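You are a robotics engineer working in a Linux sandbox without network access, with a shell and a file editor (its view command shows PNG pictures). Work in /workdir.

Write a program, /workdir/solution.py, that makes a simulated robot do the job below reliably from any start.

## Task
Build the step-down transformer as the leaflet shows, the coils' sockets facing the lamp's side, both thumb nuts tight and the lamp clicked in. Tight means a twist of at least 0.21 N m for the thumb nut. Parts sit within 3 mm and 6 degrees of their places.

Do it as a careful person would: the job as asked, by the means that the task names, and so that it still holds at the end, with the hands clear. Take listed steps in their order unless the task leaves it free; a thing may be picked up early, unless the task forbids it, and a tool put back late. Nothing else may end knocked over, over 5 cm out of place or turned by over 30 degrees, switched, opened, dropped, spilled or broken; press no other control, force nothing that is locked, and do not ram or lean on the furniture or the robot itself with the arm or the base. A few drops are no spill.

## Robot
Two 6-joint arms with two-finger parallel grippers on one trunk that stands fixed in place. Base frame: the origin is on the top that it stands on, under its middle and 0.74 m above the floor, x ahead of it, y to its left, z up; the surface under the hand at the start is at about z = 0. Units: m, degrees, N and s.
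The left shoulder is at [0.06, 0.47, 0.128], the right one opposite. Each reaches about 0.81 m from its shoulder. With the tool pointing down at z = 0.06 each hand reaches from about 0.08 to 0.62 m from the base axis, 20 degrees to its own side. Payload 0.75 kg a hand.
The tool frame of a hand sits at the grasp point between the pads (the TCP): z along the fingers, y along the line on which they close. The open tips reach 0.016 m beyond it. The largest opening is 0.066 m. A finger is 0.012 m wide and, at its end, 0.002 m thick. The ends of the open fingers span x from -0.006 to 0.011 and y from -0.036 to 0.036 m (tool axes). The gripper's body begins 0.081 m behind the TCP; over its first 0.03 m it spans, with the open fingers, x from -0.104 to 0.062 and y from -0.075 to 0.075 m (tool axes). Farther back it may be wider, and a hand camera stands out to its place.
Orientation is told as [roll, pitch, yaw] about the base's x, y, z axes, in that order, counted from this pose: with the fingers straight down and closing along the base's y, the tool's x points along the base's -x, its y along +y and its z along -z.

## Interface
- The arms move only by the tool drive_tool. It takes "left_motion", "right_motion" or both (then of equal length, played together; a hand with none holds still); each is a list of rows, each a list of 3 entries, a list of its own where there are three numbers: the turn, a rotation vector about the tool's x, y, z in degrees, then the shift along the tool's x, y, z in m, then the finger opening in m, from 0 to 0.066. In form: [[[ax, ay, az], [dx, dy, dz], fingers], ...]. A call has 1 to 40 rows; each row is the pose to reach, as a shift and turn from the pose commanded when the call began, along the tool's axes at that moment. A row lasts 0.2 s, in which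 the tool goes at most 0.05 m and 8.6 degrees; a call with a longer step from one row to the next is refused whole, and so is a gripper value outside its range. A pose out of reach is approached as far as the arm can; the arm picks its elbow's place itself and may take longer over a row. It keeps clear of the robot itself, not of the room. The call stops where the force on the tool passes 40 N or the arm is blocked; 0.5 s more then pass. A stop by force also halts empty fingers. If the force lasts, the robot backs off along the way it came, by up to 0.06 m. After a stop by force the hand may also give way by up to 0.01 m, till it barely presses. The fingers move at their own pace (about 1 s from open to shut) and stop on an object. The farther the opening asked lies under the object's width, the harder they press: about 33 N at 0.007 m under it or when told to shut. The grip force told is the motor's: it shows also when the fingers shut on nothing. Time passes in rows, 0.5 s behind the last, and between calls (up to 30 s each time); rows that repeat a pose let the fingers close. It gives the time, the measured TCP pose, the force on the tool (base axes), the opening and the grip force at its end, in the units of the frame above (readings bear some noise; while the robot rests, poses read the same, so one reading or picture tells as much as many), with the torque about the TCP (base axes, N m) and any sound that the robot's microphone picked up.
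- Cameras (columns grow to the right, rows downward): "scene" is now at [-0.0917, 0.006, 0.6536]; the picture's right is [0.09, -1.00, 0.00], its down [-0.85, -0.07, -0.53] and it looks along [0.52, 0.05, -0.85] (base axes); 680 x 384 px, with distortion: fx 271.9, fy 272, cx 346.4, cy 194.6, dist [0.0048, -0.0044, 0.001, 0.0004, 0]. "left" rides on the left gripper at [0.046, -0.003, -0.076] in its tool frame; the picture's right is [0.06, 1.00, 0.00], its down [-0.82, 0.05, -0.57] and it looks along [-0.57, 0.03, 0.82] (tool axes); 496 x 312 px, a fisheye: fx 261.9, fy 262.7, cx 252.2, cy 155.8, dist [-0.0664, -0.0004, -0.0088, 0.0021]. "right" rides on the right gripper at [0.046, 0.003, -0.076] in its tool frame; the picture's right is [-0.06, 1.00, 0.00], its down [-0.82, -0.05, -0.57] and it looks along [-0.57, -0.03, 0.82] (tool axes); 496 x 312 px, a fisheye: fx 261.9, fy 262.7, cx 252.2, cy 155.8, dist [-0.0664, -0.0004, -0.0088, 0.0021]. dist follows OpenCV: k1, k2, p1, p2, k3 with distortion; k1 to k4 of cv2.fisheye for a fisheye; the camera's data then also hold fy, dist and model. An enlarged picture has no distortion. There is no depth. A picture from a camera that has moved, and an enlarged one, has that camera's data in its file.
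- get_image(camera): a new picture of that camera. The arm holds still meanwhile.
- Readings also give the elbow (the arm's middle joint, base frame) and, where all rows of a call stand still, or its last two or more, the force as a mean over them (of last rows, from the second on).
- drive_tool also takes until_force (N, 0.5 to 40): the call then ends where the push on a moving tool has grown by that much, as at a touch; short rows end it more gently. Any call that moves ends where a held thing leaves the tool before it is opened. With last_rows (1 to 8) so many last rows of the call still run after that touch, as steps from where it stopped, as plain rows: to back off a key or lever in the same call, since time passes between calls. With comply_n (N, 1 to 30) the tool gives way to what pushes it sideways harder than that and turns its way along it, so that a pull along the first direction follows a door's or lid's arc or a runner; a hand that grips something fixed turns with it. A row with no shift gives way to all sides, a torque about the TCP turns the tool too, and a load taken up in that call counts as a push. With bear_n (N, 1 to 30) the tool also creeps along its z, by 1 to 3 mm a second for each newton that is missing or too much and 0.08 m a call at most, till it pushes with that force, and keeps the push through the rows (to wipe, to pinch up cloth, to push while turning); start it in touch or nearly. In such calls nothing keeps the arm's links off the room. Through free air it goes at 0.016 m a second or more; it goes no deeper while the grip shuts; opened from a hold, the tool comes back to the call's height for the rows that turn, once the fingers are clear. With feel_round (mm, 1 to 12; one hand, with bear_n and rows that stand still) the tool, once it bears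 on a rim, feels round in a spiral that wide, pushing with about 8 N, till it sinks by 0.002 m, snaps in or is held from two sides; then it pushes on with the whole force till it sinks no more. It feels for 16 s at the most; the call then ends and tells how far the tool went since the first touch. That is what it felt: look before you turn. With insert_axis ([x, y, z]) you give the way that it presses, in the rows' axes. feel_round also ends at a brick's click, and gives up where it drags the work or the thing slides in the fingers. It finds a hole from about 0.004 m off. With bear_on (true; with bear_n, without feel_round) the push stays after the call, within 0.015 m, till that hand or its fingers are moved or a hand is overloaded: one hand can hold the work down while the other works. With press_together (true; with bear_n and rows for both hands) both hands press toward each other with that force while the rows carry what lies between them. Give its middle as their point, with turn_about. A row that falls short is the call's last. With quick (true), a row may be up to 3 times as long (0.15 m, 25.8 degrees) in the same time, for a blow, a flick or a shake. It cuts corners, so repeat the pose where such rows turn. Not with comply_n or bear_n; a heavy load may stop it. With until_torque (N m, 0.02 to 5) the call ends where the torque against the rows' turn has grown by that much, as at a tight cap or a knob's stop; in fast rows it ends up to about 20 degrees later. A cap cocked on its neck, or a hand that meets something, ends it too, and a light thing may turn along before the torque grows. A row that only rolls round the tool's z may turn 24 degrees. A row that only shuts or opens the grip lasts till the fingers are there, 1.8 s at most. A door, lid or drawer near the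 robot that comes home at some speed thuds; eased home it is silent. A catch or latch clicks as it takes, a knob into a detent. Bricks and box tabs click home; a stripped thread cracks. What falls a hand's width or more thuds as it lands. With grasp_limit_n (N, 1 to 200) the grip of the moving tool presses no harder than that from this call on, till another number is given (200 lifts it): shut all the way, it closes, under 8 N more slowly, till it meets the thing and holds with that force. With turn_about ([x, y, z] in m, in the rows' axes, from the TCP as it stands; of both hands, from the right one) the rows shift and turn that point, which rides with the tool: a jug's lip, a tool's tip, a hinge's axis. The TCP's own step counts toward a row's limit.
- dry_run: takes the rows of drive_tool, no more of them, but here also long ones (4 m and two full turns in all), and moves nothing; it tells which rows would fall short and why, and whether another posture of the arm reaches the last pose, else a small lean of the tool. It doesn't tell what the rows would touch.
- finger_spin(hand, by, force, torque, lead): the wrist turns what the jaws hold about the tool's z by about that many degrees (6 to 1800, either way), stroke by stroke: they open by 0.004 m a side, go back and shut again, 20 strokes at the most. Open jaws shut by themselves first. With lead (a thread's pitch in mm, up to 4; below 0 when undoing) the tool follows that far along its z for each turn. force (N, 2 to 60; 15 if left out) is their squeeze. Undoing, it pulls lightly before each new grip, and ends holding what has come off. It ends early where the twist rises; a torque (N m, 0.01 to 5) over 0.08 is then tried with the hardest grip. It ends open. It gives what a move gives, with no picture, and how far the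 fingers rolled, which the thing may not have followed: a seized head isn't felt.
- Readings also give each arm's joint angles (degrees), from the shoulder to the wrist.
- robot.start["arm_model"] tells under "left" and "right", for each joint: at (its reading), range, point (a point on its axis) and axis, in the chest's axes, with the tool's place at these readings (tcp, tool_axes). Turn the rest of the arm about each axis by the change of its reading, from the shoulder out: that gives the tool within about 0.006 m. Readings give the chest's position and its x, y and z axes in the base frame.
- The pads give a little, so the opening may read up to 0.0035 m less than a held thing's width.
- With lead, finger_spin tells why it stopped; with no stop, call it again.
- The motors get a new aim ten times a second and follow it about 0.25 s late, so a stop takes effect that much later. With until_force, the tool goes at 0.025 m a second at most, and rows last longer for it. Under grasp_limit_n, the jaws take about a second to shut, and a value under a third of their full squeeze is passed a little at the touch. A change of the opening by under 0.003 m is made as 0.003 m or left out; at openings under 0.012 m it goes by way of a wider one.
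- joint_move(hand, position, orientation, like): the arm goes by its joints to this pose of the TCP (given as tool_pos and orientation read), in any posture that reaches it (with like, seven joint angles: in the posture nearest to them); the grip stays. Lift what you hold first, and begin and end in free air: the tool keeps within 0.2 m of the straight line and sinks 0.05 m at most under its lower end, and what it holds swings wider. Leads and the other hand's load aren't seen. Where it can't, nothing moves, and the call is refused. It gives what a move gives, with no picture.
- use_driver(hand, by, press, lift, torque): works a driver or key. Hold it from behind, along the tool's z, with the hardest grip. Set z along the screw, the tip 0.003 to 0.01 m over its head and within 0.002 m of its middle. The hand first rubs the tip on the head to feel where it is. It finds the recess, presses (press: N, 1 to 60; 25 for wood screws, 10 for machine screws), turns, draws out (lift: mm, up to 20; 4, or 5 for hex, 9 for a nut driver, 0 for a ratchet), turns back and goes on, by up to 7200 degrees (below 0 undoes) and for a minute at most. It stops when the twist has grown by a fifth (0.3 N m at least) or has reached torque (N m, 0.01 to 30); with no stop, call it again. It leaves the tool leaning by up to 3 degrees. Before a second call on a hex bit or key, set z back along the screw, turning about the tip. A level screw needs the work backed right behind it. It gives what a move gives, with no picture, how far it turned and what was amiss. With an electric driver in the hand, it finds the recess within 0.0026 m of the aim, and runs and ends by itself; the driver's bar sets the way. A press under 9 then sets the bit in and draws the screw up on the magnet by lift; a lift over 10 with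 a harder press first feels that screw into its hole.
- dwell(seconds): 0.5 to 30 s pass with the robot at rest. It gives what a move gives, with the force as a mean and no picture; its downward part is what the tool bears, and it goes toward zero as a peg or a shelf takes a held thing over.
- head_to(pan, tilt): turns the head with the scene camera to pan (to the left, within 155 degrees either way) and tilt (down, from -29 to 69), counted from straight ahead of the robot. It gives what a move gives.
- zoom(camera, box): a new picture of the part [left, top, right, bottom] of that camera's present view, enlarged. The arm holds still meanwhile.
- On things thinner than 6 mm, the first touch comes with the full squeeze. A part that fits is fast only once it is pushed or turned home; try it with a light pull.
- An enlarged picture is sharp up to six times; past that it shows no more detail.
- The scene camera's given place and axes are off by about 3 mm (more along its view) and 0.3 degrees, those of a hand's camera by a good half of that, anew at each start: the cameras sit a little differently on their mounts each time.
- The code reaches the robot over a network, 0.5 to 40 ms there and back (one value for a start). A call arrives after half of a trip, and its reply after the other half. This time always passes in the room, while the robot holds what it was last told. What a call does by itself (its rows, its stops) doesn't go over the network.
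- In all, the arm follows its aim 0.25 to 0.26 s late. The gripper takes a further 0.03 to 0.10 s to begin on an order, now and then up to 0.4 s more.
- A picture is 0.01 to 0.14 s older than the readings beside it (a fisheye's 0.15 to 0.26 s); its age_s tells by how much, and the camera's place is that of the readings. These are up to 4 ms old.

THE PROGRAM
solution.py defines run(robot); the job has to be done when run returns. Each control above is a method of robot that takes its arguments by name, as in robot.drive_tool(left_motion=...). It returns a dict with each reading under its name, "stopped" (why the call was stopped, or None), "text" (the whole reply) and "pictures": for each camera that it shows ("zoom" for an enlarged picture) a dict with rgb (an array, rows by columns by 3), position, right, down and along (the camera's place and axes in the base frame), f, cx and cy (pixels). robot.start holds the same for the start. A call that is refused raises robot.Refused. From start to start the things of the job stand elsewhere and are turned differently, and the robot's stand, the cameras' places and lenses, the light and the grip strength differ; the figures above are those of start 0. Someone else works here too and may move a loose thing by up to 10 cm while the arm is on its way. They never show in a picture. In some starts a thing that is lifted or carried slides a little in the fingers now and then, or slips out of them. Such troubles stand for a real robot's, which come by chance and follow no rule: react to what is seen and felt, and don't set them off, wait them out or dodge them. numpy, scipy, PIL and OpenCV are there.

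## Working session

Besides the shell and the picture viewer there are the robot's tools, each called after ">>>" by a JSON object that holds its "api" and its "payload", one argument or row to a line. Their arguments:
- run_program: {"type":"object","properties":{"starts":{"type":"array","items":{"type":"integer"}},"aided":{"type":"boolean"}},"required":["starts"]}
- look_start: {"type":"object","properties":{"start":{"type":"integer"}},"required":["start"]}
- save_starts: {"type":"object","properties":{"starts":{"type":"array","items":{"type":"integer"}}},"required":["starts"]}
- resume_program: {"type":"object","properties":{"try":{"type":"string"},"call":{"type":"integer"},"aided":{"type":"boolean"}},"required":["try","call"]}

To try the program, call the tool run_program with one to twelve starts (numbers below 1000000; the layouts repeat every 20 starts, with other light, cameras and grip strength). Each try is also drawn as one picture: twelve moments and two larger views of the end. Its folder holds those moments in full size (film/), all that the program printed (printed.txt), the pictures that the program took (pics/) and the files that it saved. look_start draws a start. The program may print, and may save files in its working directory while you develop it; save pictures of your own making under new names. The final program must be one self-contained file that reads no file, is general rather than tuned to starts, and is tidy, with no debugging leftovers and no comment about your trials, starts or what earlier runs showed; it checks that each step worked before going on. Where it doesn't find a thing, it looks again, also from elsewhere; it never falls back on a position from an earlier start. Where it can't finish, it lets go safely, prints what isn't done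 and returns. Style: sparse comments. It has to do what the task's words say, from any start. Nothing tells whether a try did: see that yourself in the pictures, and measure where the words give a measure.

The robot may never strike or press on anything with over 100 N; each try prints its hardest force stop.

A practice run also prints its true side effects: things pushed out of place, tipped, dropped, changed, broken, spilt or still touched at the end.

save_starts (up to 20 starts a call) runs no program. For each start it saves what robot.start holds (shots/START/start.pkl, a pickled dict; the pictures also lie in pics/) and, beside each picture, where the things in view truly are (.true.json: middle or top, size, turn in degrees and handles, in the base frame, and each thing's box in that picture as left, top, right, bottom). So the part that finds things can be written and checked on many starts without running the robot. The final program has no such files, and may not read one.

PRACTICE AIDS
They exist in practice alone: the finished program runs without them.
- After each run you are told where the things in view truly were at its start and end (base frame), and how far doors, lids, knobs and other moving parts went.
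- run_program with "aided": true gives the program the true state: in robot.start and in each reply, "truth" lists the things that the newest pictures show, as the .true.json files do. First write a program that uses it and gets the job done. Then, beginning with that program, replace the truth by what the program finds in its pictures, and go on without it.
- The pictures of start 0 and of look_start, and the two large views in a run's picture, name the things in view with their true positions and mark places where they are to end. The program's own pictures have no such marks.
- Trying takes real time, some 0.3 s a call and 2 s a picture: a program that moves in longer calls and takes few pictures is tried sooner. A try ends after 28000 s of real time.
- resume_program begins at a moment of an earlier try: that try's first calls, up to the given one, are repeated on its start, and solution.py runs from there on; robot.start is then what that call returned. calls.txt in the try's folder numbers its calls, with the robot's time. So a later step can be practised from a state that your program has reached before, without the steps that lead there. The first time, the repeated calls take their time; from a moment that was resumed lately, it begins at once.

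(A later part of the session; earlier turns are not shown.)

```bash
cd /workdir && cat src/d_kin.py src/e_arm.py src/f_things.py
```

```text
# ---------------------------------------------------------------- the arm's geometry

UPPER_ARM, FOREARM, HAND = np.array([0.0595, 0, 0.3]), 0.3, 0.1998
LINKS = np.array([[0, 0, 0], [0, 0, 0], UPPER_ARM, [0, 0, FOREARM], [0, 0, 0], [0, 0, 0]])
AXES = np.array([Z, Y, Y, Z, Y, Z])
LOWEST = np.array([-150, -100, 19, -125, 8, -173]) * DEG
HIGHEST = np.array([150, 68, 170, 125, 123, 173]) * DEG
DOWN = np.diag([-1.0, 1, -1])


def chain(shoulder, q):
    """The frames behind the six joints, and the tool's."""
    T, frames = shift(*shoulder), []
    for link, axis, angle in zip(LINKS, AXES, q):
        T = T @ pose(rot(axis * angle), link)
        frames.append(T)
    return frames + [T @ shift(z=HAND)]


def joints_for(shoulder, T):
    """The joint angles that put the tool at T, for one pose or many; NaN where it is too far."""
    w = T[..., :3, 3] - HAND * T[..., :3, 2] - shoulder
    out, up, upper = np.hypot(w[..., 0], w[..., 1]), w[..., 2], norm(UPPER_ARM)
    bend = (out ** 2 + up ** 2 - upper ** 2 - FOREARM ** 2) / (2 * upper * FOREARM)
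    bend, offset = np.arccos(np.where(np.abs(bend) < 1, bend, np.nan)), np.arctan2(UPPER_ARM[0], UPPER_ARM[2])
    lean = np.arctan2(out, up) - np.arctan2(FOREARM * np.sin(bend), upper + FOREARM * np.cos(bend))
    swing = np.arctan2(w[..., 1], w[..., 0])
    c, s, cp, sp = (f(a)[..., None] for a in (swing, lean + bend) for f in (np.cos, np.sin))
    ahead, y = c * T[..., 0, :3] + s * T[..., 1, :3], c * T[..., 1, :3] - s * T[..., 0, :3]
    x, z = cp * ahead - sp * T[..., 2, :3], sp * ahead + cp * T[..., 2, :3]
    return np.stack([swing, lean - offset, bend + offset, np.arctan2(y[..., 2], x[..., 2]),
                     np.arccos(np.clip(z[..., 2], -1, 1)), np.arctan2(z[..., 1], -z[..., 0])], -1)


def strain(q):
    """A cost that grows toward the ends of the joints' ranges, and is infinite close to them."""
    spare = np.nan_to_num(np.minimum(q - LOWEST, HIGHEST - q), nan=-1) / DEG
    cost = (np.clip(1 - spare / (15, 12, 24, 40, 20, 25), 0, 1) ** 2).sum(-1)
    return np.where((spare > (3, 3, 6, 8, 4, 8)).all(-1), 2 * cost, np.inf)


# ---------------------------------------------------------------- driving an arm

OPEN = 0.066
PARKED = np.array([0, -30, 107, 0, 103, 0]) * DEG
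# How far off the joints' zeros, the shoulder's place and the camera's seat may be.
ARM_ERRORS = np.r_[np.array([0.6, 0.6, 0.6, 2.5, 2.5, 4]) * DEG, np.array([8, 5, 2, 1.5, 1.5, 3]) * MM, [0.25 * DEG] * 3]
GIVE = np.array([0.25, 0.23, 0.22, 0.6, 0.55, 1.0]) * DEG  # for each N m
FINGERS, PIECES = {1: finger_shape(), -1: mirrored(finger_shape())}, link_shapes()


class Trouble(Exception):
    """A step did not go as it should."""


class Link:
    """The robot's controls, and its newest readings."""

    def __init__(self, robot):
        self.robot, self.now = robot, dict(robot.start)

    def __call__(self, control, **args):
        try:
            reply = getattr(self.robot, control)(**args)
        except self.robot.Refused as refusal:
            raise Trouble(f'{control} was refused: {refusal}')
        self.now.update(reply)
        return reply


class Arm:
    """An arm whose joints read a little off, sag and stick. Its poses are the true ones, as far as they are known."""

    def __init__(self, link, side):
        self.link, self.side = link, side
        self.sign = 1 if side == 'left' else -1
        self.shoulder = np.array([0.06, 0.47 * self.sign, 0.128])
        self.senses = np.array([-self.sign, 1, 1, -self.sign, 1, -self.sign])
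        self.errors, self.sightings, self.drift = np.zeros(15), [], np.zeros(3)
        self.aim, self.aim_known, self.slack, self.gap = self.told(), False, np.zeros(6), OPEN
        self.part = self.grasp = self.grip = None
        self.free_gap, self.clicked = OPEN, False
        self.mount = inv(self.told()) @ View(link.now['pictures'][side]).T

    def read(self, what):
        return self.link.now[f'{self.side}_{what}']

    def told(self):
        R = Rotation.from_euler('xyz', self.read('orientation'), degrees=True).as_matrix()
        return pose(R @ DOWN, self.read('tool_pos'))

    def joints(self):
        rounded = np.delete(self.read('joint angles'), 2) * DEG * self.senses
        exact = joints_for(self.shoulder, self.told())
        return exact if (np.abs(exact - rounded) < 2 * DEG).all() else rounded

    def frames(self, q, errors=None):
        errors = self.errors if errors is None else errors
        return chain(self.shoulder + errors[6:9], q + errors[:6])

    def tool(self, q=None):
        return self.frames(self.joints() if q is None else q)[-1]

    def camera(self, q, errors=None):
        errors = self.errors if errors is None else errors
        return self.frames(q, errors)[-1] @ self.mount @ twist(errors[9:])

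    def fingers(self, tool, gap):
        return [(FINGERS[i], tool @ shift(y=i * gap / 2)) for i in SIGNS]

    def body(self, q=None, gap=None):
        """The arm's (shape, pose), the fingers first."""
        frames = self.frames(self.joints() if q is None else q)
        gap = self.read('finger_gap') if gap is None else gap
        return self.fingers(frames[-1], gap) + [(shape, frames[i]) for i, shape in PIECES.items()]

    def solve(self, T):
        """The joint readings at which the tool is truly at T; NaN where it can't be."""
        q = joints_for(self.shoulder + self.errors[6:9], T) - self.errors[:6]
        return np.where(((q > LOWEST) & (q < HIGHEST)).all(-1, keepdims=True), q, np.nan)

    def learn(self, eye, cov):
        """Takes in where the camera was seen to be, and reckons the arm's errors anew."""
        def misses(x):
            gaps = [white @ offset_of(inv(seen) @ self.camera(q, x * ARM_ERRORS)) for q, seen, white in self.sightings]
            return np.concatenate(gaps + [x])

        white = np.linalg.inv(np.linalg.cholesky(cov + np.diag([0.4 * MM] * 3 + [0.1 * DEG] * 3) ** 2))
        self.sightings.append((self.joints(), eye, white))
        self.errors = least_squares(misses, self.errors / ARM_ERRORS, loss='soft_l1', f_scale=2).x * ARM_ERRORS

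    def lead(self, q):
        """How far the command has to be ahead of each joint: against gravity, and either way against friction."""
        frames = chain(self.shoulder, q)
        elbow, wrist, tcp = ((frames[i][:3, 3] - self.shoulder) @ frames[0][:3, 0] for i in (2, 4, 6))
        sag = np.array([0, -0.57 - 3 * elbow, -0.52, 0, -1.6 * (tcp - wrist), 0])
        play = np.array([0.22, 0.4 + 1.3 * abs(elbow), 0.45, 0.15, 0.13, 0.3])
        return sag * DEG, play * DEG

    def drive(self, rows, **options):
        """Plays rows of (turn, shift). Tells whether they ended at a torque that was asked for."""
        motion = [[(np.array(r) / DEG).tolist(), np.array(p, float).tolist(), float(self.gap)] for r, p in rows]
        reply = self.link('drive_tool', **{f'{self.side}_motion': motion}, **options)
        self.aim = self.aim @ pose(rot(rows[-1][0]), rows[-1][1])
        self.clicked |= any(sound in str(reply.get('heard')) for sound in ('click', 'snap'))
        stop = reply['stopped'] or ('out of reach' if 'out of reach' in reply['text'] else '')
        if stop:
            self.aim, self.aim_known = self.told(), False
            if 'until_torque' not in options or 'torque grew' not in stop:
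                raise Trouble(f'the {self.side} arm was stopped: {stop}')
        return bool(stop)

    def roll(self, angle, step, **options):
        n = int(abs(angle) / step - 1e-6) + 1
        return self.drive([(Z * angle * (i + 1) / n, (0, 0, 0)) for i in range(n)], **options)

    def send(self, commands, **options):
        """Plays commanded joint angles as rows."""
        poses = [self.aim]
        for command in commands:
            last = poses[-1]
            way = gap_to(last, chain(self.shoulder, command)[-1])
            n = int(max(norm(way[:3]) / 0.045, norm(way[3:]) / (8 * DEG))) + 1
            poses += [nudge(last, way * (i + 1) / n) for i in range(n)]
        for i in range(1, len(poses), 20):
            steps = [inv(self.aim) @ T for T in poses[i:i + 20]]
            self.drive([(rotvec(T), T[:3, 3]) for T in steps], **options)

    def follow(self, path, step=0.03, rest=1, free=True, **options):
        """Goes through the joint waypoints, no faster than 'step' a row. In free air it learns how the arm trails."""
        path = [self.joints()] + list(path)
        Q = np.vstack([np.linspace(a, b, int(np.abs(b - a).max() / DEG) + 1, endpoint=False) for a, b in zip(path, path[1:])] + path[-1:])
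        tools = [chain(self.shoulder, q)[-1] for q in Q]
        moves = np.array([gap_to(a, b) for a, b in zip(tools, tools[1:])])
        rows = np.maximum(np.linalg.norm(moves[:, :3], axis=1) / step, np.linalg.norm(moves[:, 3:], axis=1) / min(step * 5, 6 * DEG))
        rows = np.r_[0, np.cumsum(rows + 1e-6)]
        Q = np.column_stack([np.interp(np.linspace(0, rows[-1], int(rows[-1]) + 2), rows, joint) for joint in Q.T])
        commands, way, reached = [], np.zeros(6), Q[0]
        for q in Q[1:]:
            moving = np.abs(q - reached) > 0.1 * DEG
            way, reached = np.where(moving, np.sign(q - reached), way), np.where(moving, q, reached)
            sag, play = self.lead(q)
            commands.append(q + sag + self.slack + way * play)
        self.send(commands + commands[-1:] * rest, **options)
        if free:
            self.trail(commands[-1], way, 0.5)

    def trail(self, command, way, gain):
        sag, play = self.lead(self.joints())
        lag = command - self.joints() - sag
        self.slack = np.where(way != 0, self.slack + gain * (lag - way * play - self.slack),
                              np.clip(self.slack, lag - play, lag + play))

    def jump(self, q):
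        """Goes to q by an absolute command, after which the commanded pose is known again."""
        T = chain(self.shoulder, q + self.lead(q)[0] + self.slack)[-1]
        angles = Rotation.from_matrix(T[:3, :3] @ DOWN).as_euler('xyz', degrees=True)
        like = np.insert(q * self.senses / DEG, 2, 0)
        self.link('joint_move', hand=self.side, position=T[:3, 3].tolist(), orientation=angles.tolist(), like=like.tolist())
        self.aim, self.aim_known = T, True

    def line(self, T, start=None):
        """Joint waypoints on the straight way to the tool pose T."""
        start = self.tool() if start is None else start
        way = gap_to(start, T)
        n = int(max(norm(way[:3]) / 0.008, norm(way[3:]) / (3 * DEG))) + 1
        path = self.solve(np.array([nudge(start, way * (i + 1) / n) for i in range(n)]))
        if np.isnan(path).any():
            raise Trouble(f'the {self.side} arm does not reach that far')
        return list(path)

    def settle(self, T, within=0.8 * MM, angle=0.5 * DEG, tries=6):
        """Corrects the command joint by joint till the tool rests at T. Tells whether it does."""
        goal = self.line(T)[-1]
        sag, play = self.lead(goal)
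        for left in range(tries, -1, -1):
            miss = gap_to(self.tool(), T)
            note('settle', miss / U)  #D
            if norm(miss[:2]) < within and abs(miss[2]) < 1.6 * within and norm(miss[3:]) < angle:
                return True
            if norm(miss[:3]) > 0.012:
                raise Trouble(f'something is in the way of the {self.side} hand')
            if left:
                behind = goal - self.joints()
                way = np.sign(behind) * (np.abs(behind) > np.array([0.04, 0.05, 0.06, 0.12, 0.12, 0.15]) * DEG)
                command = goal + sag + self.slack + way * play
                self.send([command])
                self.trail(command, way, 0.7)
        return False

    def bear(self, T, point, force):
        """Aims at T, and so far beyond it that the soft joints press the point straight down with this force."""
        q = self.line(T)[-1]
        torques = np.array([F[:3, :3] @ axis @ np.cross(point - F[:3, 3], -force * Z) for F, axis in zip(self.frames(q), AXES)])
        sag, play = self.lead(q)
        self.send([q + sag + self.slack + GIVE * torques + play * np.tanh(torques / 0.5)])

    def open(self, gap):
        self.gap = gap
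        self.drive([((0, 0, 0), (0, 0, 0))])

    def shut(self):
        """Tells the width between the fingers."""
        self.gap = 0.0
        self.drive([((0, 0, 0), (0, 0, 0))])
        return self.read('finger_gap')


# ---------------------------------------------------------------- the things of the job

TIP = 0.016
UP, ON_FACE, ON_END, OVER = np.eye(4), turn(X, 90 * DEG), turn(Y, 90 * DEG), turn(X, 180 * DEG)


class Thing:
    """A shape, the ways in which it can rest on the table, and what is known of its pose.

    The usual rest comes first; each has the yaw after which its outline repeats."""

    def __init__(self, shape, paint, rests):
        self.shape, self.name, self.paint = shape, shape.name, paint
        self.rests = [(self.resting(R), span * DEG) for R, span in rests]
        self.T, self.last, self.score, self.built, self.fallen = None, None, 0.0, False, False

    def resting(self, R, at=(0, 0)):
        """The pose with this turn in which the thing's middle lies over 'at' on the table."""
        centre = R[:3, :3] @ self.shape.centre
        return pose(R[:3, :3], (at[0] - centre[0], at[1] - centre[1], -(self.shape.corners @ R[2, :3]).min()))

    def middle(self, T=None):
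        return apply(self.T if T is None else T, self.shape.centre)


class Grasp:
    """The tool's pose on a part, the width between the pads, and the way back that frees the fingers."""

    def __init__(self, shape, point, closing, approach, depth, width, cost):
        R = np.column_stack([np.cross(closing, approach), closing, approach])
        self.T, self.point, self.width, self.cost = pose(R, point + (depth - TIP) * approach), point, width, cost
        if approach[2] < -0.55:
            lowest = apply(self.T, FINGERS[1].corners)[:, 2].min()
            self.T = self.T @ shift(z=min(0.0, (lowest - 0.0015) / -approach[2]))
        P = apply(inv(self.T), shape.skin)
        self.back = max(0.03, TIP + 0.012 - P[np.abs(P[:, 0]) < 0.014, 2].min())
        hand = [(FINGERS[i], self.T @ shift(y=i * (width / 2 + 0.003))) for i in SIGNS] + [(PIECES[6], self.T)]
        self.fits = room(hand, [(shape, UP)], 0.002) > 0.001


class Part(Thing):
    """A thing to be built in. 'turns' leave it the same, and it slides 'depth' mm down into its place.

    A hold is (point, closing axis, how far the tips pass the point, width, cost), in mm."""

    def __init__(self, shape, paint, rests, turns, depth, weight, holds):
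        super().__init__(shape, paint, rests)
        self.turns, self.depth, self.weight, self.holds = np.array(turns), depth * MM, weight, holds
        self.done = False

    @cached_property
    def grasps(self):
        found = [Grasp(self.shape, np.array(point) * MM, i * axis, rot(axis * a * DEG) @ -Z, depth * MM, width * MM, cost)
                 for point, axis, depth, width, cost in self.holds for i in SIGNS for a in range(0, 360, 15)]
        return [g for g in found if g.fits]


def the_things():
    half, round_about = [UP, turn(Z, np.pi)], [turn(Z, a * DEG) for a in range(0, 360, 15)]
    coil_rests = [(UP, 90), (ON_END, 180)]
    coil_holds = [((0, 0, z), axis, 8, 50, cost + more) for z, cost in ((36, 0), (20, 0.4)) for axis, more in ((Y, 0), (X, 0.6))]
    core_holds = [((i * 35, 0, 62), X, 12, 20, 0) for i in SIGNS] + [((0, 0, 17), Y, 4, 20, 1.5)]
    things = [Thing(foot_shape(), 'teal', [(UP, 360)]), Thing(leaflet_shape(), 'pale', [(UP, 360)]),
              Thing(coil_shape('green'), 'green', coil_rests)]
    things += [Part(coil_shape(colour), colour, coil_rests, [UP], 56, 2, coil_holds) for colour in ('red', 'blue')]
    things += [Part(lamp_shape(), 'yellow', [(ON_END, 360), (UP, 0)], round_about, 11, 0.3, [((0, 0, 22), Y, 5, 27, 0)]),
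               Part(clamp_shape(), 'alloy', [(UP, 180), (ON_FACE, 180)], half, 20, 1.3,
                    [((x, 0, 5), Y, 4, 24, 0) for x in (0, -30, 30)]),
               Part(core_shape(), 'steel', [(UP, 180), (ON_FACE, 360), (ON_END, 360), (OVER, 180)], half, 12, 6, core_holds),
               Part(bar_shape('yoke', 45, 10, 20, 'steel'), 'steel', [(UP, 180)], half, 0, 2.8,
                    [((x, 0, 11), Y, 7, 20, 0) for x in (0, -15, 15)])]
    things += [Part(nut_shape(f'{n} thumb nut'), 'black', [(UP, 0), (OVER, 0), (ON_END, 360)], round_about, 10, 0.2,
                    [((0, 0, 11.5), Y, 6.5, 29.3, 0)]) for n in ('first', 'second')]
    return {thing.name: thing for thing in things}
```

```bash
cd /workdir && cat src/g_eyes.py
```

```text
# ---------------------------------------------------------------- looking

ON_TABLE = np.array([0.01, 0.01, 1e-5, 1e-5, 1e-5, 0.2])
SCENE_ERROR = np.array([3 * MM, 3 * MM, 6 * MM, 0.3 * DEG, 0.3 * DEG, 0.3 * DEG])
ARM_DOUBT = np.array([1.5 * MM] * 3 + [0.3 * DEG] * 3)
FOOT_DOUBT = np.array([1 * MM, 1 * MM, 0.4 * DEG])
NEAR_TABLE = np.array([8 * MM, 8 * MM, 2 * MM, 0.7 * DEG, 0.7 * DEG, 8 * DEG])
IN_GRIP = np.array([3 * MM, 1.2 * MM, 3 * MM, 1.5 * DEG, 5 * DEG, 1.5 * DEG])
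COIL_TURNS = [shift(z=0.025) @ turn(Z, a * 90 * DEG) @ R @ shift(z=-0.025) for R in (UP, OVER) for a in range(4)]
COIL_NUMBER = np.array([(x, y, 50.1) for x in range(-8, 9, 2) for y in (-21, -19, -17, -15)]) * MM
COIL_LABEL = np.array([(x, -25.3, z) for x in range(-12, 13, 3) for z in (29, 33, 37, 41)]) * MM


class World:
    """What the robot knows of the table, and its ways to find out."""

    def __init__(self, robot):
        self.link = Link(robot)
        self.arms = [Arm(self.link, side) for side in ('left', 'right')]
        self.lenses = dict(robot.start['pictures'])
        self.things, self.trunk = the_things(), trunk_shapes()
        self.foot = self.things['foot']
        self.scene_error, self.tables = np.zeros(6), {}

    def placed(self, but=()):
        """The (shape, pose) of the trunk and of all things that stand somewhere."""
        held = [arm.part for arm in self.arms]
        return self.trunk + [(t.shape, t.T) for t in self.things.values()
                             if t.T is not None and t not in but and t not in held]

    def loose(self):
        return [t for t in list(self.things.values())[2:] if not t.built]

    def assembly(self):
        return [(t.shape, t.T) for t in self.things.values() if t is self.foot or t.built]

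    def hiders(self, but=()):
        found = self.placed(but)
        for arm in self.arms:
            found += arm.body()
            if arm.part and arm.part not in but:
                found.append((arm.part.shape, arm.tool() @ arm.grip))
        return found

    def on_table(self, P, margin=0.0):
        if self.foot.T is None:
            return (np.abs(P[..., 0] - 0.28) < 0.3) & (np.abs(P[..., 1]) < 0.4)
        return (np.abs(apply(inv(self.foot.T), P)[..., :2]) < (0.55 - margin, 0.395 - margin)).all(-1)

    def turn_head(self, pan, tilt):
        self.link('head_to', pan=pan, tilt=tilt)
        self.link('dwell', seconds=0.5)
        self.lenses['scene'] = self.link('get_image', camera='scene')['pictures']['scene']

    def look(self, arm=None, points=None, margin=0.0):
        """An enlarged view of these points, or of everything, by the arm's camera or else the head's."""
        camera = arm.side if arm else 'scene'
        lens = self.lenses[camera]
        size = np.array(lens['rgb'].shape[1::-1])
        eye = arm.camera(arm.joints()) if arm else View(lens).T @ twist(self.scene_error)
        low, high = np.zeros(2), size
        if points is not None:
            C = apply(inv(eye), np.reshape(points, (-1, 3)))
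            out = np.maximum(np.linalg.norm(C[:, :2], axis=1, keepdims=True), 1e-6)
            angle = np.minimum(np.arctan2(out, C[:, 2:]), 1.2)
            bent = angle * (1 + lens['dist'][0] * angle ** 2) if arm else np.tan(angle)
            uv = (lens['cx'], lens['cy']) + lens['f'] * bent * C[:, :2] / out
            spare = lens['f'] * margin / np.linalg.norm(C, axis=1, keepdims=True)
            low, high = np.clip((uv - spare).min(0), 0, size), np.clip((uv + spare).max(0), 0, size)
            half = np.maximum((high - low) / 2, 42 if arm else 33)
            middle = np.clip((low + high) / 2, half, size - half)
            low, high = middle - half, middle + half
        if arm:
            low, high = np.maximum(low, (60, 0)), np.minimum(high, size - (60, 0))
            low = np.minimum(low, high - 84)
        view = View(self.link('zoom', camera=camera, box=np.r_[low, high].astype(float).tolist())['pictures']['zoom'])
        view.eye = eye if arm else view.T @ twist(self.scene_error)
        view.hiders = self.hiders()
        view.table = self.tables[camera] = self.table_colour(view, self.tables.get(camera))
        return view

    def table_colour(self, view, before):
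        grid = np.dstack(np.meshgrid(np.arange(view.w), np.arange(view.h)))[::4, ::4]
        bare = self.on_table(view.ground(grid)) & (cv2.dilate(view.cover(view.hiders), np.ones((15, 15)))[::4, ::4] == 0)
        tones = view.tones[::4, ::4][bare]
        if before is not None:
            tones = tones[(np.abs(tones - before) < (0.8, 0.1, 0.1)).all(1)]
        if len(tones) < 200:
            return before
        return np.r_[np.percentile(tones[:, 0], 60), np.median(tones[:, 1:], axis=0)].astype(np.float32)

    def seeds(self, view, thing):
        """Places where the picture has unexplained pixels of the thing's colour, the likeliest first."""
        known = view.cover([h for h in view.hiders if h[0] is not thing.shape])
        height = min(thing.middle(thing.rests[0][0])[2], 0.03)
        P = view.ground(np.dstack(np.meshgrid(np.arange(view.w), np.arange(view.h))), height)
        scale = view.f / np.nan_to_num(np.linalg.norm(P - view.eye[:3, 3], axis=2), nan=9)
        spare = 2 * int(np.median(scale) * 0.004 + 1) + 1
        ink = view.ink(thing.paint) * self.on_table(P) * (cv2.dilate(known, np.ones((spare, spare))) == 0)
        mask = cv2.morphologyEx((ink > 0.5).astype(np.uint8), cv2.MORPH_CLOSE, np.ones((3, 3)))
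        count, labels = cv2.connectedComponents(cv2.morphologyEx(mask, cv2.MORPH_OPEN, np.ones((2, 2))))
        sizes = np.sort(np.ptp(thing.shape.corners, axis=0))
        usual = {'yellow': 0.25, 'teal': 0.9}.get(thing.paint, 1.1) * sizes[2] * (sizes[0] + sizes[1]) / 2
        found = []
        for i in range(1, count):
            mine = labels == i
            area = (scale[mine] ** -2.0).sum()
            if area > 0.06 * usual:
                found.append((abs(np.log(area / usual)), P[mine].mean(0)))
        return [p for _, p in sorted(found, key=lambda f: f[0])]

    def slid(self, view, thing, T, reach, blur):
        """The score and the pose after shifting T over the table to where it suits the picture best."""
        middle = thing.middle(T)
        pixels = reach * view.f / norm(middle - view.eye[:3, 3])
        score, uv, by = slide(view, view.eye, [(thing.shape, T)], view.hiders, 8 * np.ceil(pixels / 8), blur)
        step = view.ground(uv + by, middle[2]) - view.ground(uv, middle[2])
        return (score, shift(*step) @ T) if np.isfinite(step).all() else (0.0, T)

    def fitted(self, views, thing, T, sigma=ON_TABLE, painted=0.7):
        """The pose near T that suits the views best, and how well edges and colours then agree."""
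        def moved(x):
            return shift(*middle) @ twist(x) @ shift(*-middle) @ T

        middle = thing.middle(T)
        fit = Fit(lambda x: [(v, v.eye, [(thing.shape, moved(x))], v.hiders) for v in views], sigma, reaches=(5, 3, 2.5))
        edges, points = fit.quality()
        paint = max(paint_match(v, thing.shape, moved(fit.x), v.hiders) for v in views)
        return edges * points / (points + 4) * (paint / painted if paint < painted else 1.0), moved(fit.x)

    def match(self, view, thing, at, yaws=None, reach=0.03):
        """The best resting pose of the thing near 'at', and its score."""
        pixel = norm(at - view.eye[:3, 3]) / view.f
        others, best = self.placed([thing]), (0.0, None)
        step = min(9 * pixel / thing.shape.radius, 20 * DEG)
        for k, (rest, span) in enumerate(thing.rests):
            if k and best[0] > 0.62 and not thing.fallen:
                break
            tried = np.linspace(0, span, int(span / step) + 1, endpoint=False) if yaws is None else yaws
            rough = [self.slid(view, thing, flat(at[0], at[1], yaw) @ rest, reach, 6) for yaw in tried]
            for _, T in sorted(rough, key=lambda r: -r[0])[:3]:
                middle = thing.middle(T)
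                turned = [shift(*middle) @ turn(Z, a * step) @ shift(*-middle) @ T for a in (-0.4, 0, 0.4)]
                T = max((self.slid(view, thing, S, 8 * pixel, 2) for S in turned), key=lambda r: r[0])[1]
                score, T = self.fitted([view], thing, self.faced([view], thing, T))
                score -= 0.04 * (k > 0) if not thing.fallen else 0
                if score > best[0] and room([(thing.shape, T)], others) > -0.008:
                    best = score, T
        return best

    def faced(self, views, thing, T):
        """Of a coil's poses with the same outline, the one that has its white number and label where white shows."""
        def whiteness(S):
            total = 0.0
            for view, P in itertools.product(views, (COIL_NUMBER, COIL_LABEL)):
                P = P[unhidden(P, apply(inv(S), view.eye[:3, 3]), thing.shape, S, view.hiders)]
                uv = view.pixel(apply(S, P))
                if view.inside(uv).any():
                    least = np.log(view.sample(uv[view.inside(uv)], view.rgb).min(-1) + 12.0) - view.table[0]
                    total += (np.clip(least + 0.55, -0.1, 0.4) if P[0, 2] > 0.05 else np.clip(least + 0.75, -0.1, 0.2)).sum()
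            return total

        if not thing.name.endswith('coil'):
            return T
        return max((T @ S for S in COIL_TURNS), key=lambda S: whiteness(S) + 0.3 * (S[2, 2] > 0.9))

    def search(self, thing, wide, arm=None, near=None):
        """Looks closely at each likely place in the wide view. Tells whether the thing was found."""
        seeds = self.seeds(wide, thing)[:6]
        if near is not None:
            seeds.sort(key=lambda p: norm(p - near) > 0.14)
        best, reach = (0.0, None), 0.015 + 0.35 * thing.shape.radius
        for seed in seeds:
            view = self.look(arm, seed, thing.shape.radius + reach)
            best = max(best, self.match(view, thing, seed, reach=reach), key=lambda b: b[0])
            note('seed', thing.name, seed / MM, best[0])  #D
            if best[0] > 0.62:
                break
        if best[0] > 0.42:
            thing.score, thing.T = best
        return best[0] > 0.42

    def find_foot(self):
        """Finds the foot, and with it how the head's camera truly sits."""
        foot = self.foot
        for seed in self.seeds(self.look(), foot)[:3]:
            view = self.look(None, seed + 0.02 * Z, 0.12)
            score, T = self.match(view, foot, seed, np.arange(-102, -77, 3) * DEG, 0.035)
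            if score < 0.25:
                score, T = self.match(view, foot, seed, reach=0.035)
            if T is not None:
                view = self.look(None, apply(T, foot.shape.corners), 0.01)
                fit = Fit(lambda x: [(view, view.T @ twist(x[:6]), [(foot.shape, nudge(T, x[6:]))], view.hiders)],
                          np.r_[SCENE_ERROR, ON_TABLE], np.r_[self.scene_error, np.zeros(6)], (5, 4, 3, 2.5))
                note('foot', score, fit.quality(), fit.x / U12)  #D
                if fit.quality()[0] > 0.55:
                    self.scene_error, foot.T = fit.x[:6], nudge(T, fit.x[6:])
                    return True
        return False

    def find_leaflet(self, wide):
        leaflet = self.things['leaflet']
        guesses = [self.foot.T @ flat(x, y, yaw * DEG) for x in (-0.12, 0, 0.12) for y in (0.14, 0.24) for yaw in (-5, -2.5, 0, 2.5, 5)]
        T = max((self.slid(wide, leaflet, S, 0.07, 2) for S in guesses), key=lambda r: r[0])[1]
        close = self.look(None, apply(T, [(-0.21, 0, 0), (0.21, 0, 0), (0, 0.07, 0.12)]), 0.03)
        turned = [self.slid(close, leaflet, T @ turn(Z, yaw * DEG), 0.02, 2) for yaw in np.arange(-3, 3.1, 0.75)]
        score, leaflet.T = self.fitted([close], leaflet, max(turned, key=lambda r: r[0])[1])
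        note('leaflet', score)  #D

    def sight_foot(self, arm):
        """Tells from a view of the foot where the arm's camera truly is."""
        things = self.assembly()
        unsure = len(arm.sightings) < 2
        view = self.look(arm, apply(self.foot.T, self.foot.shape.corners), 0.04 if unsure else 0.015)
        q, best = arm.joints(), (-1.0, None)
        for roll in range(-10, 11, 2) if not arm.sightings else (-1.5, 0, 1.5):
            eye = arm.camera(q, arm.errors + np.eye(15)[5] * roll * DEG)
            score, uv, by = slide(view, eye, things, view.hiders, 64 if unsure else 40, 6, 0)
            a, b = (unit(np.r_[(p - view.c) / view.f, 1]) for p in (uv, uv + by))
            best = max(best, (score, eye @ pose(rot(np.cross(b, a)))), key=lambda r: r[0])
        eye, own = best[1], [(shape, inv(view.eye) @ T) for shape, T in arm.body()]

        def scene(x):
            return [(view, eye @ twist(x), things, self.placed() + [(s, eye @ twist(x) @ T) for s, T in own])]

        fit = Fit(scene, [0.01] * 3 + [3 * DEG] * 3, reaches=(10, 7, 5, 3, 2.5))
        edges, points = fit.quality()
        note('sight', arm.side, edges, points, gap_to(view.eye, eye @ twist(fit.x)) / U)  #D
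        snap('sight', view, things, eye @ twist(fit.x))  #D
        if edges > 0.6 and points > 120:
            arm.learn(eye @ twist(fit.x), fit.cov)

    def sight_part(self, arm, part):
        """How well the part's edges show to the hand's camera near where it was, and its pose there."""
        view = self.look(arm, apply(part.T, part.shape.corners), 0.015)
        middle = part.middle()
        turned = [shift(*middle) @ turn(Z, a * DEG) @ shift(*-middle) @ part.T for a in (-4, -2, 0, 2, 4)]
        T = max((self.slid(view, part, S, 0.01, 4) for S in turned), key=lambda r: r[0])[1]
        score, T = self.fitted([view], part, T, NEAR_TABLE, 0.0)
        note('part', part.name, score, gap_to(part.T, T) / U, truth(part.name))  #D
        snap(part.name, view, [(part.shape, T)])  #D
        return score, T

    def gauge(self, arm, part, grip, at_foot):
        """Takes pictures of a part near the hand; at the foot, with the assembly and by both cameras.

        Gives the hand's view and a function that fits the part's pose in the tool, from a guess."""
        tool = arm.tool()
        corners = apply(tool @ grip, part.shape.corners)
        marks = [m for m in self.assembly() if m[0] is not part.shape] if at_foot else []
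        views = [self.look(arm, corners, 0.035 if at_foot else 0.015)]
        if at_foot:
            views.append(self.look(None, corners, 0.04))
        body, foot = arm.body(), self.foot.T
        others = [h for h in self.hiders([part]) if not any(np.array_equal(h[1], T) for _, T in body + marks)]

        def fitted(guess):
            def scene(x):
                off, slid = nudge(tool, x[6:12]) @ inv(tool), foot @ flat(*x[18:]) @ inv(foot)
                things = [(part.shape, off @ tool @ twist(x[:6]) @ guess)] + [(shape, slid @ T) for shape, T in marks]
                hiders = others + [(shape, off @ T) for shape, T in body]
                eyes = [off @ views[0].eye] + [v.eye @ twist(x[12:18]) for v in views[1:]]
                return [(v, eye, things, hiders) for v, eye in zip(views, eyes)]

            fit = Fit(scene, np.r_[IN_GRIP, ARM_DOUBT, SCENE_ERROR / 15, FOOT_DOUBT], reaches=(7, 5, 3, 2.5))
            for view, eye, things, hiders in scene(fit.x):  #D
                snap('held ' + part.name, view, things, eye, hiders)  #D
            note('held', part.name, np.array([fit.quality(n, v) for v in (0, 1) for n in (part.name, 'foot')]).ravel() * ([100, 1] * 4), 'grip', fit.x[:6] / U, 'arm', fit.x[6:12] / U, 'foot', fit.x[18:] / U[1:4], truth(part.name))  #D
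            return fit.quality(part.name)[0], inv(tool) @ scene(fit.x)[0][2][0][1], fit

        return views[0], fitted

    def sight_held(self, arm, at_foot):
        """Measures how the part sits in the fingers, and at the foot, where that stands now."""
        part, tool = arm.part, arm.tool()
        view, fitted = self.gauge(arm, part, arm.grip, at_foot)

        def slipped(pitch, out):
            T = tool @ shift(z=out) @ turn(Y, pitch * DEG) @ arm.grip
            score, _, by = slide(view, view.eye, [(part.shape, T)], view.hiders, 40, 4)
            distance = apply(inv(view.eye), part.middle(T))[2]
            return score, inv(tool) @ shift(*view.eye[:3, :2] @ by * distance / view.f) @ T

        best = fitted(arm.grip)
        if best[0] < 0.78:
            guesses = [slipped(pitch, out * MM) for pitch in range(-30, 31, 3) for out in (-4, 0, 4, 8, 12)]
            others = [fitted(guess) for _, guess in sorted(guesses, key=lambda g: -g[0])[:3]]
            best = max([best] + others, key=lambda b: b[0] + 0.04 * (b is best))
        score, grip, fit = best
        if score < 0.45:
            raise Trouble(f'the {part.name} does not show in the fingers')
        if at_foot and fit.quality('foot')[0] < 0.55:
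            raise Trouble('the foot is not where it was')
        arm.grip, arm.drift = grip, fit.x[6:9]
        self.move_foot(self.foot.T @ flat(*fit.x[18:]))

    def sight_seated(self, arm, part, seat):
        """How well the part shows near its seat on the foot, and its pose on the foot."""
        guess = inv(arm.tool()) @ self.foot.T @ seat
        score, grip, fit = self.gauge(arm, part, guess, True)[1](guess)
        if fit.quality('foot')[0] < 0.55:
            raise Trouble('the foot is not where it was')
        arm.drift = fit.x[6:9]
        self.move_foot(self.foot.T @ flat(*fit.x[18:]))
        return score, inv(self.foot.T) @ arm.tool() @ grip

    def move_foot(self, T):
        for thing in self.things.values():
            if thing.built:
                thing.T = T @ inv(self.foot.T) @ thing.T
        self.foot.T = T

    def check_foot(self):
        """Follows the foot, with all that is on it, if it has been shifted."""
        foot, things = self.foot.T, self.assembly()
        for reach in (0.0, 0.12):
            view = self.look(None, apply(foot, self.foot.shape.corners), 0.01 + reach)
            others, start = [h for h in view.hiders if not any(h[0] is shape for shape, _ in things)], foot

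            def on(T):
                return [(shape, T @ inv(foot) @ S) for shape, S in things]

            if reach:
                tried = [foot @ turn(Z, a * DEG) for a in range(-45, 46, 3)]
                found = [slide(view, view.eye, on(T), others, 8 * np.ceil(reach * view.f / 0.6 / 8), 4, 0) + (T,) for T in tried]
                _, uv, by, T = max(found, key=lambda f: f[0])
                start = shift(*np.nan_to_num(view.ground(uv + by, 0.04) - view.ground(uv, 0.04))) @ T
            fit = Fit(lambda x: [(view, view.eye, on(start @ flat(*x)), others)], [0.005, 0.005, 0.05], reaches=(7, 5, 3, 2.5))
            note('check foot', fit.quality('foot'), fit.x / U[1:4], truth('foot'))  #D
            if fit.quality('foot')[0] > 0.55:
                return self.move_foot(start @ flat(*fit.x))
        raise Trouble('the foot can not be made out')

    def confirm(self, thing):
        """Whether a close look by the head's camera shows the thing where it was."""
        view = self.look(None, apply(thing.T, thing.shape.corners), 0.02)
        score, T = self.fitted([view], thing, self.slid(view, thing, thing.T, 0.008, 2)[1])
        note('confirm', thing.name, score, gap_to(thing.T, T) / U, truth(thing.name))  #D
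        if score > max(0.4, 0.75 * thing.score):
            thing.T = T
            return True
        return False
```

```bash
cd /workdir && cat src/h_plan.py src/j_main.py z_dev.py e0.py build.py
```

```text
# ---------------------------------------------------------------- planning

HAND_CORNERS = PIECES[6].corners[PIECES[6].corners[:, 2] > -0.14]
RISE, CRUISE = 0.022, 0.095


def around(world, arm, but=()):
    """All that the arm must keep off."""
    return world.placed(but) + [piece for other in world.arms if other is not arm for piece in other.body()]


def clearance(arm, q, gap, still, load=None, enough=0.03):
    """The room round the arm and its load (part, pose in the tool): to the things and itself, and to the table."""
    frames = arm.frames(q)
    moving = arm.fingers(frames[-1], gap) + [(PIECES[i], frames[i]) for i in (6, 4, 3, 2)]
    if load:
        moving.append((load[0].shape, frames[-1] @ load[1]))
    P, least = apply(frames[-1], HAND_CORNERS), enough
    for a, b in ((frames[1][:3, 3], frames[2][:3, 3]), (frames[2][:3, 3], frames[4][:3, 3])):
        t = np.clip((P - a) @ (b - a) / norm(b - a) ** 2, 0, 1)
        own = np.linalg.norm(P - a - t[:, None] * (b - a), axis=1).min() - 0.04
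        least = min(least, own * 5)
    height = min((shape.corners @ T[2, :3]).min() + T[2, 3] - 2 * shape.pad for shape, T in moving)
    return room(moving, still, least), height


def lifted(arm, q, height):
    """The joints with the tool that much higher, and drawn in as far as that takes."""
    T = arm.tool(q)
    inward = unit((arm.shoulder - T[:3, 3]) * (1, 1, 0))
    raised = arm.solve(np.array([shift(*(height * Z + d * inward)) @ T for d in np.arange(0, 0.2, 0.01)]))
    raised = raised[raised[:, 2] > 24 * DEG]
    return raised[0] if len(raised) else q


def route(world, arm, goal, gap, wanted=0.025):
    """Joint waypoints to the goal that keep clear of everything, as low as may be."""
    start, still = arm.joints(), around(world, arm)
    load = (arm.part, arm.grip) if arm.part else None
    ends = [(arm.tool(q), min(clearance(arm, q, gap, still, load, wanted))) for q in (start, goal)]
    known = {}

    def shortfall(a, b, bearable):
        key = a.tobytes(), b.tobytes()
        if key not in known:
            n, worst = int(np.abs((b - a) * (1, 1, 0.8, 0.5, 0.5, 0.25)).max() / (1.2 * DEG)) + 1, 0.0
            for i in sorted(range(1, n + 1), key=lambda i: -(i & -i)):
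                q = a + (b - a) * i / n
                tool = arm.tool(q)
                need = min([wanted] + [c - 0.002 + 0.2 * norm(gap_to(T, tool) * (1, 1, 1, 0.1, 0.1, 0.1)) for T, c in ends])
                worst = max(worst, (need - min(clearance(arm, q, gap, still, load, wanted))) / max(need, 0.008))
                if worst > bearable:
                    break
            known[key] = worst
        return known[key]

    def ways():
        heights = sorted(itertools.product((0, 0.03, 0.06, 0.1, 0.15, 0.2), repeat=2), key=sum)
        far = norm((ends[0][0] - ends[1][0])[:2, 3]) > 0.04
        least = [far * max(0.0, CRUISE - clearance(arm, q, gap, [], load)[1]) for q in (start, goal)]
        ups = [(lifted(arm, start, least[0] + a), lifted(arm, goal, least[1] + b)) for a, b in heights]
        yield from ([a, b] for a, b in ups)
        rng = np.random.default_rng(len(known))
        for _ in range(250):
            a, b = ups[rng.integers(len(ups))]
            between = a + (b - a) * rng.uniform(0, 1, 6)
            between = lifted(arm, between, rng.uniform(0, 0.15)) + (PARKED - between) * rng.uniform(0, 0.7) * (0, 1, 1, 1, 1, 0)
            yield [a, np.clip(between, LOWEST + 5 * DEG, HIGHEST - 5 * DEG), b]

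    best, least = None, 0.6
    for k, via in enumerate(ways()):
        path, worst = [start] + via + [goal], 0.0
        for a, b in zip(path, path[1:]):
            worst = max(worst, shortfall(a, b, least)) if worst < least else worst
        if worst < least:
            best, least = path[1:], worst
        if least < 0.05 or (least < 0.3 and k > 70):
            break
    note('route', k, least, ends[0][1] / MM, ends[1][1] / MM)  #D
    if best is None:
        raise Trouble(f'no free way for the {arm.side} arm')
    return best


class Site:
    """What it costs one arm to hold a part at one pose, for each of its turns and grasps. Room is checked on demand."""

    def __init__(self, arm, part, T, rise, still, allowed=None):
        self.arm, self.part, self.still, self.rise = arm, part, still, rise
        self.poses = T @ part.turns
        at = self.poses[:, None] @ np.array([g.T for g in part.grasps])
        back = at @ np.array([shift(z=-g.back) for g in part.grasps])
        self.q = arm.solve(np.array([at, back, shift(z=rise) @ at]))
        tilt = np.arccos(np.clip(-at[..., 2, 2], -1, 1))
        self.cost = strain(self.q).max(0) + np.where(tilt < 80 * DEG, (tilt / (40 * DEG)) ** 2, np.inf)
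        levers = np.array([np.cross(part.shape.centre - g.point, g.T[:3, 1]) for g in part.grasps])
        self.cost += (at[..., 2, 1] / 0.2) ** 2 + part.weight * np.abs(self.poses[:, 2, :3] @ levers.T) / 0.04
        self.cost += 0 if allowed is None else np.where(allowed, 0, np.inf)
        self.gap = np.zeros(self.cost.shape)

    def sure(self, g):
        """Whether the cheapest turn for this grasp had been checked; it is checked now if not."""
        s = self.cost[:, g].argmin()
        if self.gap[s, g]:
            return True
        grasp, (at, back, up), penalties = self.part.grasps[g], self.q[:, s, g], {}

        def least(gap, qs, load=None):
            worst = 0.012
            for q in qs:
                free, height = clearance(self.arm, q, gap, self.still, load, 0.012)
                worst = min(worst, free, 1.0 if height > 0.0005 else -1.0)
                if worst < 0.001:
                    break
            return worst

        for spare, cost in ((0.022, 0), (0.014, 0.15), (0.008, 0.6)):
            gap = min(OPEN, grasp.width + spare)
            free = least(gap, [at, (at + back) / 2, back])
            penalties[gap] = cost + ((0.012 - free) / 0.008) ** 2 if free > 0.001 else np.inf
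            if penalties[gap] < 0.2 or free < -0.008:
                break
        self.gap[s, g] = min(penalties, key=penalties.get)
        self.cost[s, g] += min(penalties.values())
        if np.isfinite(self.cost[s, g]) and least(grasp.width, [(at + up) / 2, up]) < 0.002:
            self.cost[s, g] = np.inf
        return False

    def choice(self, g):
        s = self.cost[:, g].argmin()
        return self.poses[s], self.gap[s, g]


class Move:
    """One arm takes a part from one site to another."""

    def __init__(self, start, end):
        self.start, self.end, self.arm, self.part = start, end, start.arm, start.part
        self.own = np.array([g.cost for g in self.part.grasps])

    def costs(self):
        return self.start.cost.min(0) + self.end.cost.min(0) + self.own

    def sure(self):
        self.g = int(self.costs().argmin())
        return self.start.sure(self.g) and self.end.sure(self.g)


def cheapest(plans):
    """Of plans (extra cost, moves), the cheapest whose moves all have room, with its cost; else None."""
    def total(i):
        return plans[i][0] + sum(move.costs().min() for move in plans[i][1])

    heap = sorted((total(i), i) for i in range(len(plans)))
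    while heap and np.isfinite(heap[0][0]):
        cost, i = heapq.heappop(heap)
        if total(i) == cost and all(move.sure() for move in plans[i][1]):
            return cost, plans[i][1]
        heapq.heappush(heap, (total(i), i))
    return None


def free_spots(world, part):
    """Places on the table with room round the part, each with a cost for being tight or out of the way."""
    still, foot = world.placed([part]), world.foot.T[:2, 3]
    P = np.array([(x, y, 0.012) for x in np.arange(0.08, 0.45, 0.03) for y in np.arange(-0.33, 0.34, 0.03)])
    free = np.min([shape.distance(apply(inv(T), P)) for shape, T in still], axis=0) - min(part.shape.radius, 0.07)
    cost = 20 * np.clip(0.045 - free, 0, 1) + np.linalg.norm(P[:, :2] - foot, axis=1) + 3 * np.clip(P[:, 0] - foot[0], 0, 1)
    order = [i for i in np.argsort(cost) if free[i] > 0.012 and world.on_table(P[i], 0.08)]
    return [(P[i, :2], cost[i]) for i in order[:70]]


def plan(world, part, goal, allowed=None, shunned=()):
    """The next move toward the goal, and whether it ends there. Where no hand can do it at once, it ends on the table."""
    still = {arm: around(world, arm, [part]) for arm in world.arms}
    rise = RISE + max(0.0, goal[2, 3] + part.depth - part.T[2, 3]) * (norm((goal - part.T)[:2, 3]) < 0.02)
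    starts = {arm: Site(arm, part, part.T, rise, still[arm], [(arm, g) not in shunned for g in part.grasps]) for arm in still}
    ends = {arm: Site(arm, part, goal, part.depth + RISE, still[arm], allowed) for arm in still}
    direct = cheapest([(0, [Move(starts[arm], ends[arm])]) for arm in still])
    if direct and direct[0] < 4:
        return direct[1][0], True, direct[0]
    plans, round_part = [], len(part.turns) > 2
    rests = [UP] + [R for R, _ in part.rests[:1] if R[2, 2] < 0.9]
    for (at, cost), rest in itertools.product(free_spots(world, part), rests):
        for yaw in range(0, 1 if round_part and rest is UP else 360 // min(len(part.turns), 2 - round_part), 30):
            T = part.resting(turn(Z, yaw * DEG) @ rest, at)
            if part.shape.radius < 0.07 or room([(part.shape, T)], world.placed([part])) > 0.015:
                stops = {arm: Site(arm, part, T, RISE, still[arm]) for arm in still}
                plans += [(2.5 + cost + 3 * (rest is UP and len(rests) > 1), [Move(starts[a], stops[a]), Move(stops[b], ends[b])])
                          for a in still for b in still]
    best = cheapest(plans)
    if direct and (not best or direct[0] < best[0]):
        return direct[1][0], True, direct[0]
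    if not best:
        raise Trouble(f'no hand can bring the {part.name} to its place')
    note('second', describe(best[1][1]))  #D
    return best[1][0], False, best[0]


# ---------------------------------------------------------------- the job

STEPS = [('core', (0, ROW_Y, PLATE_TOP), Fitting), ('red coil', (-35, ROW_Y, 36), Fitting), ('blue coil', (35, ROW_Y, 36), Fitting),
         ('yoke', (0, ROW_Y, 92), Fitting), ('clamp bar', (0, ROW_Y, POST_TOP), Fitting),
         ('first thumb nut', (-POST_X, ROW_Y, 122), Screwing), ('second thumb nut', (POST_X, ROW_Y, 122), Screwing),
         ('lamp', SOCKET + (PLATE_TOP + 0.4,), Plugging)]


def get_ready(world):
    for arm in world.arms:
        q = arm.joints()
        arm.follow([np.r_[0.7 * q[0], PARKED[1:5], 0.7 * q[5]], PARKED], free=False)
        arm.jump(PARKED)
    for pan, tilt in ((0, 62), (0, 55), (15, 62), (-15, 62)):
        world.turn_head(pan, tilt)
        if world.find_foot():
            break
    else:
        raise Trouble('the foot is nowhere to be seen')
    world.find_leaflet(world.look())
    survey(world)
    for arm in world.arms:
        calibrate(world, arm)
        park(world, arm)


def build_in(world, part, seat, way):
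    allowed = [g.T[2, 2] < -0.999 for g in part.grasps] if way is Screwing else None
    fitting, failures = None, 0
    for _ in range(14):
        try:
            survey(world, part)
            if not part.built:
                move, last, cost = plan(world, part, world.foot.T @ seat, allowed)
                note('PLAN', part.name, last, cost, describe(move))  #D
                pick(world, move)
                if not last:
                    put_down(world, move.arm, *move.end.choice(move.g))
                    park(world, move.arm)
                    continue
                checkpoint(world, 'picked ' + part.name, move)  #D
                fitting = way(world, move)
                fitting.start()
            fitting.finish()
            part.done = True
            return park(world, fitting.arm)
        except Trouble as trouble:
            note('TROUBLE', trouble)  #D
            checkpoint(world, 'trouble')  #D
            failures += 1
            if failures > DEV.get('strict', 9): raise  #D
            if failures > 6:
                raise
            recover(world)
            if part.done:
                return
    raise Trouble(f'the {part.name} could not be brought to its place')


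def build(world):
    for name, place, way in STEPS:
        if world.things[name].built: continue  #D
        checkpoint(world, name)  #D
        build_in(world, world.things[name], shift(*np.array(place) * MM), way)


def run(robot):
    world = World(robot)
    try:
        get_ready(world)
        build(world)
    except Trouble as trouble:
        print(f'Stopped: {trouble}.')
        print('Not done: ' + ', '.join(name for name, _, _ in STEPS if not world.things[name].done) + '.')
        recover(world)
    checkpoint(world, 'END')  #D
import pickle, time, traceback
U=np.array([MM]*3+[DEG]*3); U12=np.r_[U,U]
np.set_printoptions(precision=1,suppress=True,linewidth=200)
DEV=dict(calls=0,log=None,n=0,t0=time.time())
def note(*a):
    if DEV['log'] is None: DEV['log']=open('log.txt','w')
    print(DEV['calls'],*[fmt(x) for x in a],file=DEV['log'],flush=True)
def fmt(x):
    if isinstance(x,float): return '%.2f'%x
    if isinstance(x,np.ndarray) and x.ndim==1: return '['+' '.join(('%.1f'%v).replace('-0.0','0.0').replace('.0','') for v in x)+']'
    if isinstance(x,(list,tuple)): return '('+' '.join(str(fmt(v)) for v in x)+')'
    return x
def overlay(view,eye,things,hiders=(),scale=1,gamma=0.7):
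    im=(255*(view.rgb[:,:,::-1]/255.)**gamma).astype('u1'); im=cv2.resize(im,None,fx=scale,fy=scale,interpolation=cv2.INTER_CUBIC)
    for s,T in things:
        P,uv,n,w=seen_edges(view,eye,s,T,list(things)+list(hiders))
        if not len(P): continue
        off,st=view.edges_across(uv,n,2.5); hit=(st*(abs(off)<1.2)).max(1)
        for p,h in zip(uv,hit):
            q=((p+0.5)*scale-0.5)*8
            cv2.circle(im,(int(q[0]),int(q[1])),7,(0,255,0) if h>0.4 else (255,0,255),-1,cv2.LINE_AA,3)
    return im
def snap(tag,view,things,eye=None,hiders=None):
    DEV['n']+=1; im=overlay(view,view.eye if eye is None else eye,things,view.hiders if hiders is None else hiders)
    name='s%03d_%d_%s'%(DEV['n'],DEV['calls'],tag.replace(' ','_')); cv2.putText(im,name,(3,14),0,0.5,(255,255,0)); cv2.imwrite(name+'.jpg',im,[1,88])
def describe(m):
    g=m.part.grasps[m.g]; out=f'{m.arm.side} g{m.g} at{g.T[:3,3]/MM} y{g.T[:3,1]} z{g.T[:3,2]}'
    for s in(m.start,m.end):
        k=s.cost[:,m.g].argmin(); out+=f' | c{s.cost[k,m.g]:.1f} gap{s.gap[k,m.g]/MM:.0f} p{s.poses[k][:3,3]/MM} q{np.round(s.q[0,k,m.g]/DEG).astype(int)}'
    return out
def record(control,a,r):
    if DEV.get('replay'): return
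    r=dict(r); r['pictures']={k:dict(v,rgb=cv2.imencode('.png',np.asarray(v['rgb']))[1]) for k,v in (r.get('pictures') or {}).items()}
    with open('rec.pkl','ab') as f: pickle.dump((control,a,r),f)
_init=Link.__init__
def _started(self,robot):
    _init(self,robot); record('start',{},robot.start)
Link.__init__=_started
_call=Link.__call__
def _counted(self,control,**a):
    try: r=_call(self,control,**a)
    except Trouble: note('REFUSED',control,a); raise
    DEV['calls']+=1; record(control,a,r)
    if r.get('stopped'): note('STOPPED',control,r['stopped'])
    extra=[l for l in r.get('text','').split('\n') if l and not l.startswith(('t:','left','right','chest','head','stops so far','stopped in')) and 'times; it has' not in l]
    if extra: note('TEXT',control,' / '.join(extra)[:700])
    if 'truth' in r: DEV.setdefault('truth',{}).update({t['name']+(str(i) if 'nut' in t['name'] else ''):t for i,t in enumerate(r['truth'])}); DEV['last']=r['truth']
    return r
Link.__call__=_counted
def truth(name):
    key={'core':'horseshoe core','yoke':'core yoke','lamp':'plug-in lamp','foot':'transformer foot'}.get(name,'thumb nut' if 'nut' in name else name)
    return [(np.array(t['centre'])/MM,t['yaw'],t['tilt']) for t in DEV.get('last',[]) if t['name']==key]
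def checkpoint(w,tag='',move=None):
    if DEV.get('replay'): return
    note('CHECKPOINT',tag,'t=%.0f real=%.0f'%(w.link.now['t'],time.time()-DEV['t0']))
    th={n:{k:v for k,v in vars(t).items() if k in('T','built','fallen','last','score','done')} for n,t in w.things.items()}
    ar=[dict({k:v for k,v in vars(a).items() if k not in('link','part','grasp')},part=a.part and a.part.name,grasp=a.grasp and [(n,p.grasps.index(a.grasp)) for n,p in w.things.items() if 'grasps' in vars(p) and a.grasp in p.grasps][0]) for a in w.arms]
    pickle.dump(dict(th=th,ar=ar,w={k:getattr(w,k) for k in('scene_error','tables','lenses')},start=DEV.setdefault('start',w.link.robot.start),now=w.link.now,move=move and (move.arm.side,move.part.name,move.end.choice(move.g)),calls=DEV['calls']),open('state_%d.pkl'%DEV['calls'],'wb'))
def resumed(robot,path):
    s=pickle.load(open(path,'rb'))
    class Shim: start=s['start']
    w=World(Shim()); DEV['start']=s['start']; w.link.robot=robot; w.link.now.update(s['now']); w.link.now.update(robot.start); vars(w).update(s['w']); DEV['calls']=s['calls']
    for n,d in s['th'].items(): vars(w.things[n]).update(d)
    for a,d in zip(w.arms,s['ar']): vars(a).update(d); a.part=w.things.get(d['part']); g=d.get('grasp'); a.grasp=None if g is None else a.part.grasps[g] if isinstance(g,int) else w.things[g[0]].grasps[g[1]]
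    if s.get('move'):
        side,name,choice=s['move']
        class M:
            arm=w.arms[side=='right']; part=w.things[name]; g=0
            class end: pass
        M.end.choice=staticmethod(lambda g:choice); DEV['move']=M
    return w
_run=run
def run(robot):
    DEV['strict']=3
    try: _run(robot)
    except Exception: note(traceback.format_exc()); print('CRASH')
import glob,sys
def build(main,dev=True,out='solution.py'):
    s=''.join(open(f).read() for f in sorted(glob.glob('src/[a-y]_*.py')))
    if not dev: s=''.join(l for l in s.splitlines(True) if not l.rstrip().endswith('#D'))
    for m in main: s+='\n'+open(m).read()
    open(out,'w').write(s)
if __name__=='__main__':
    a=sys.argv[1:]
    if a[:1]==['final']: build([],False)
    else: build(a)
```

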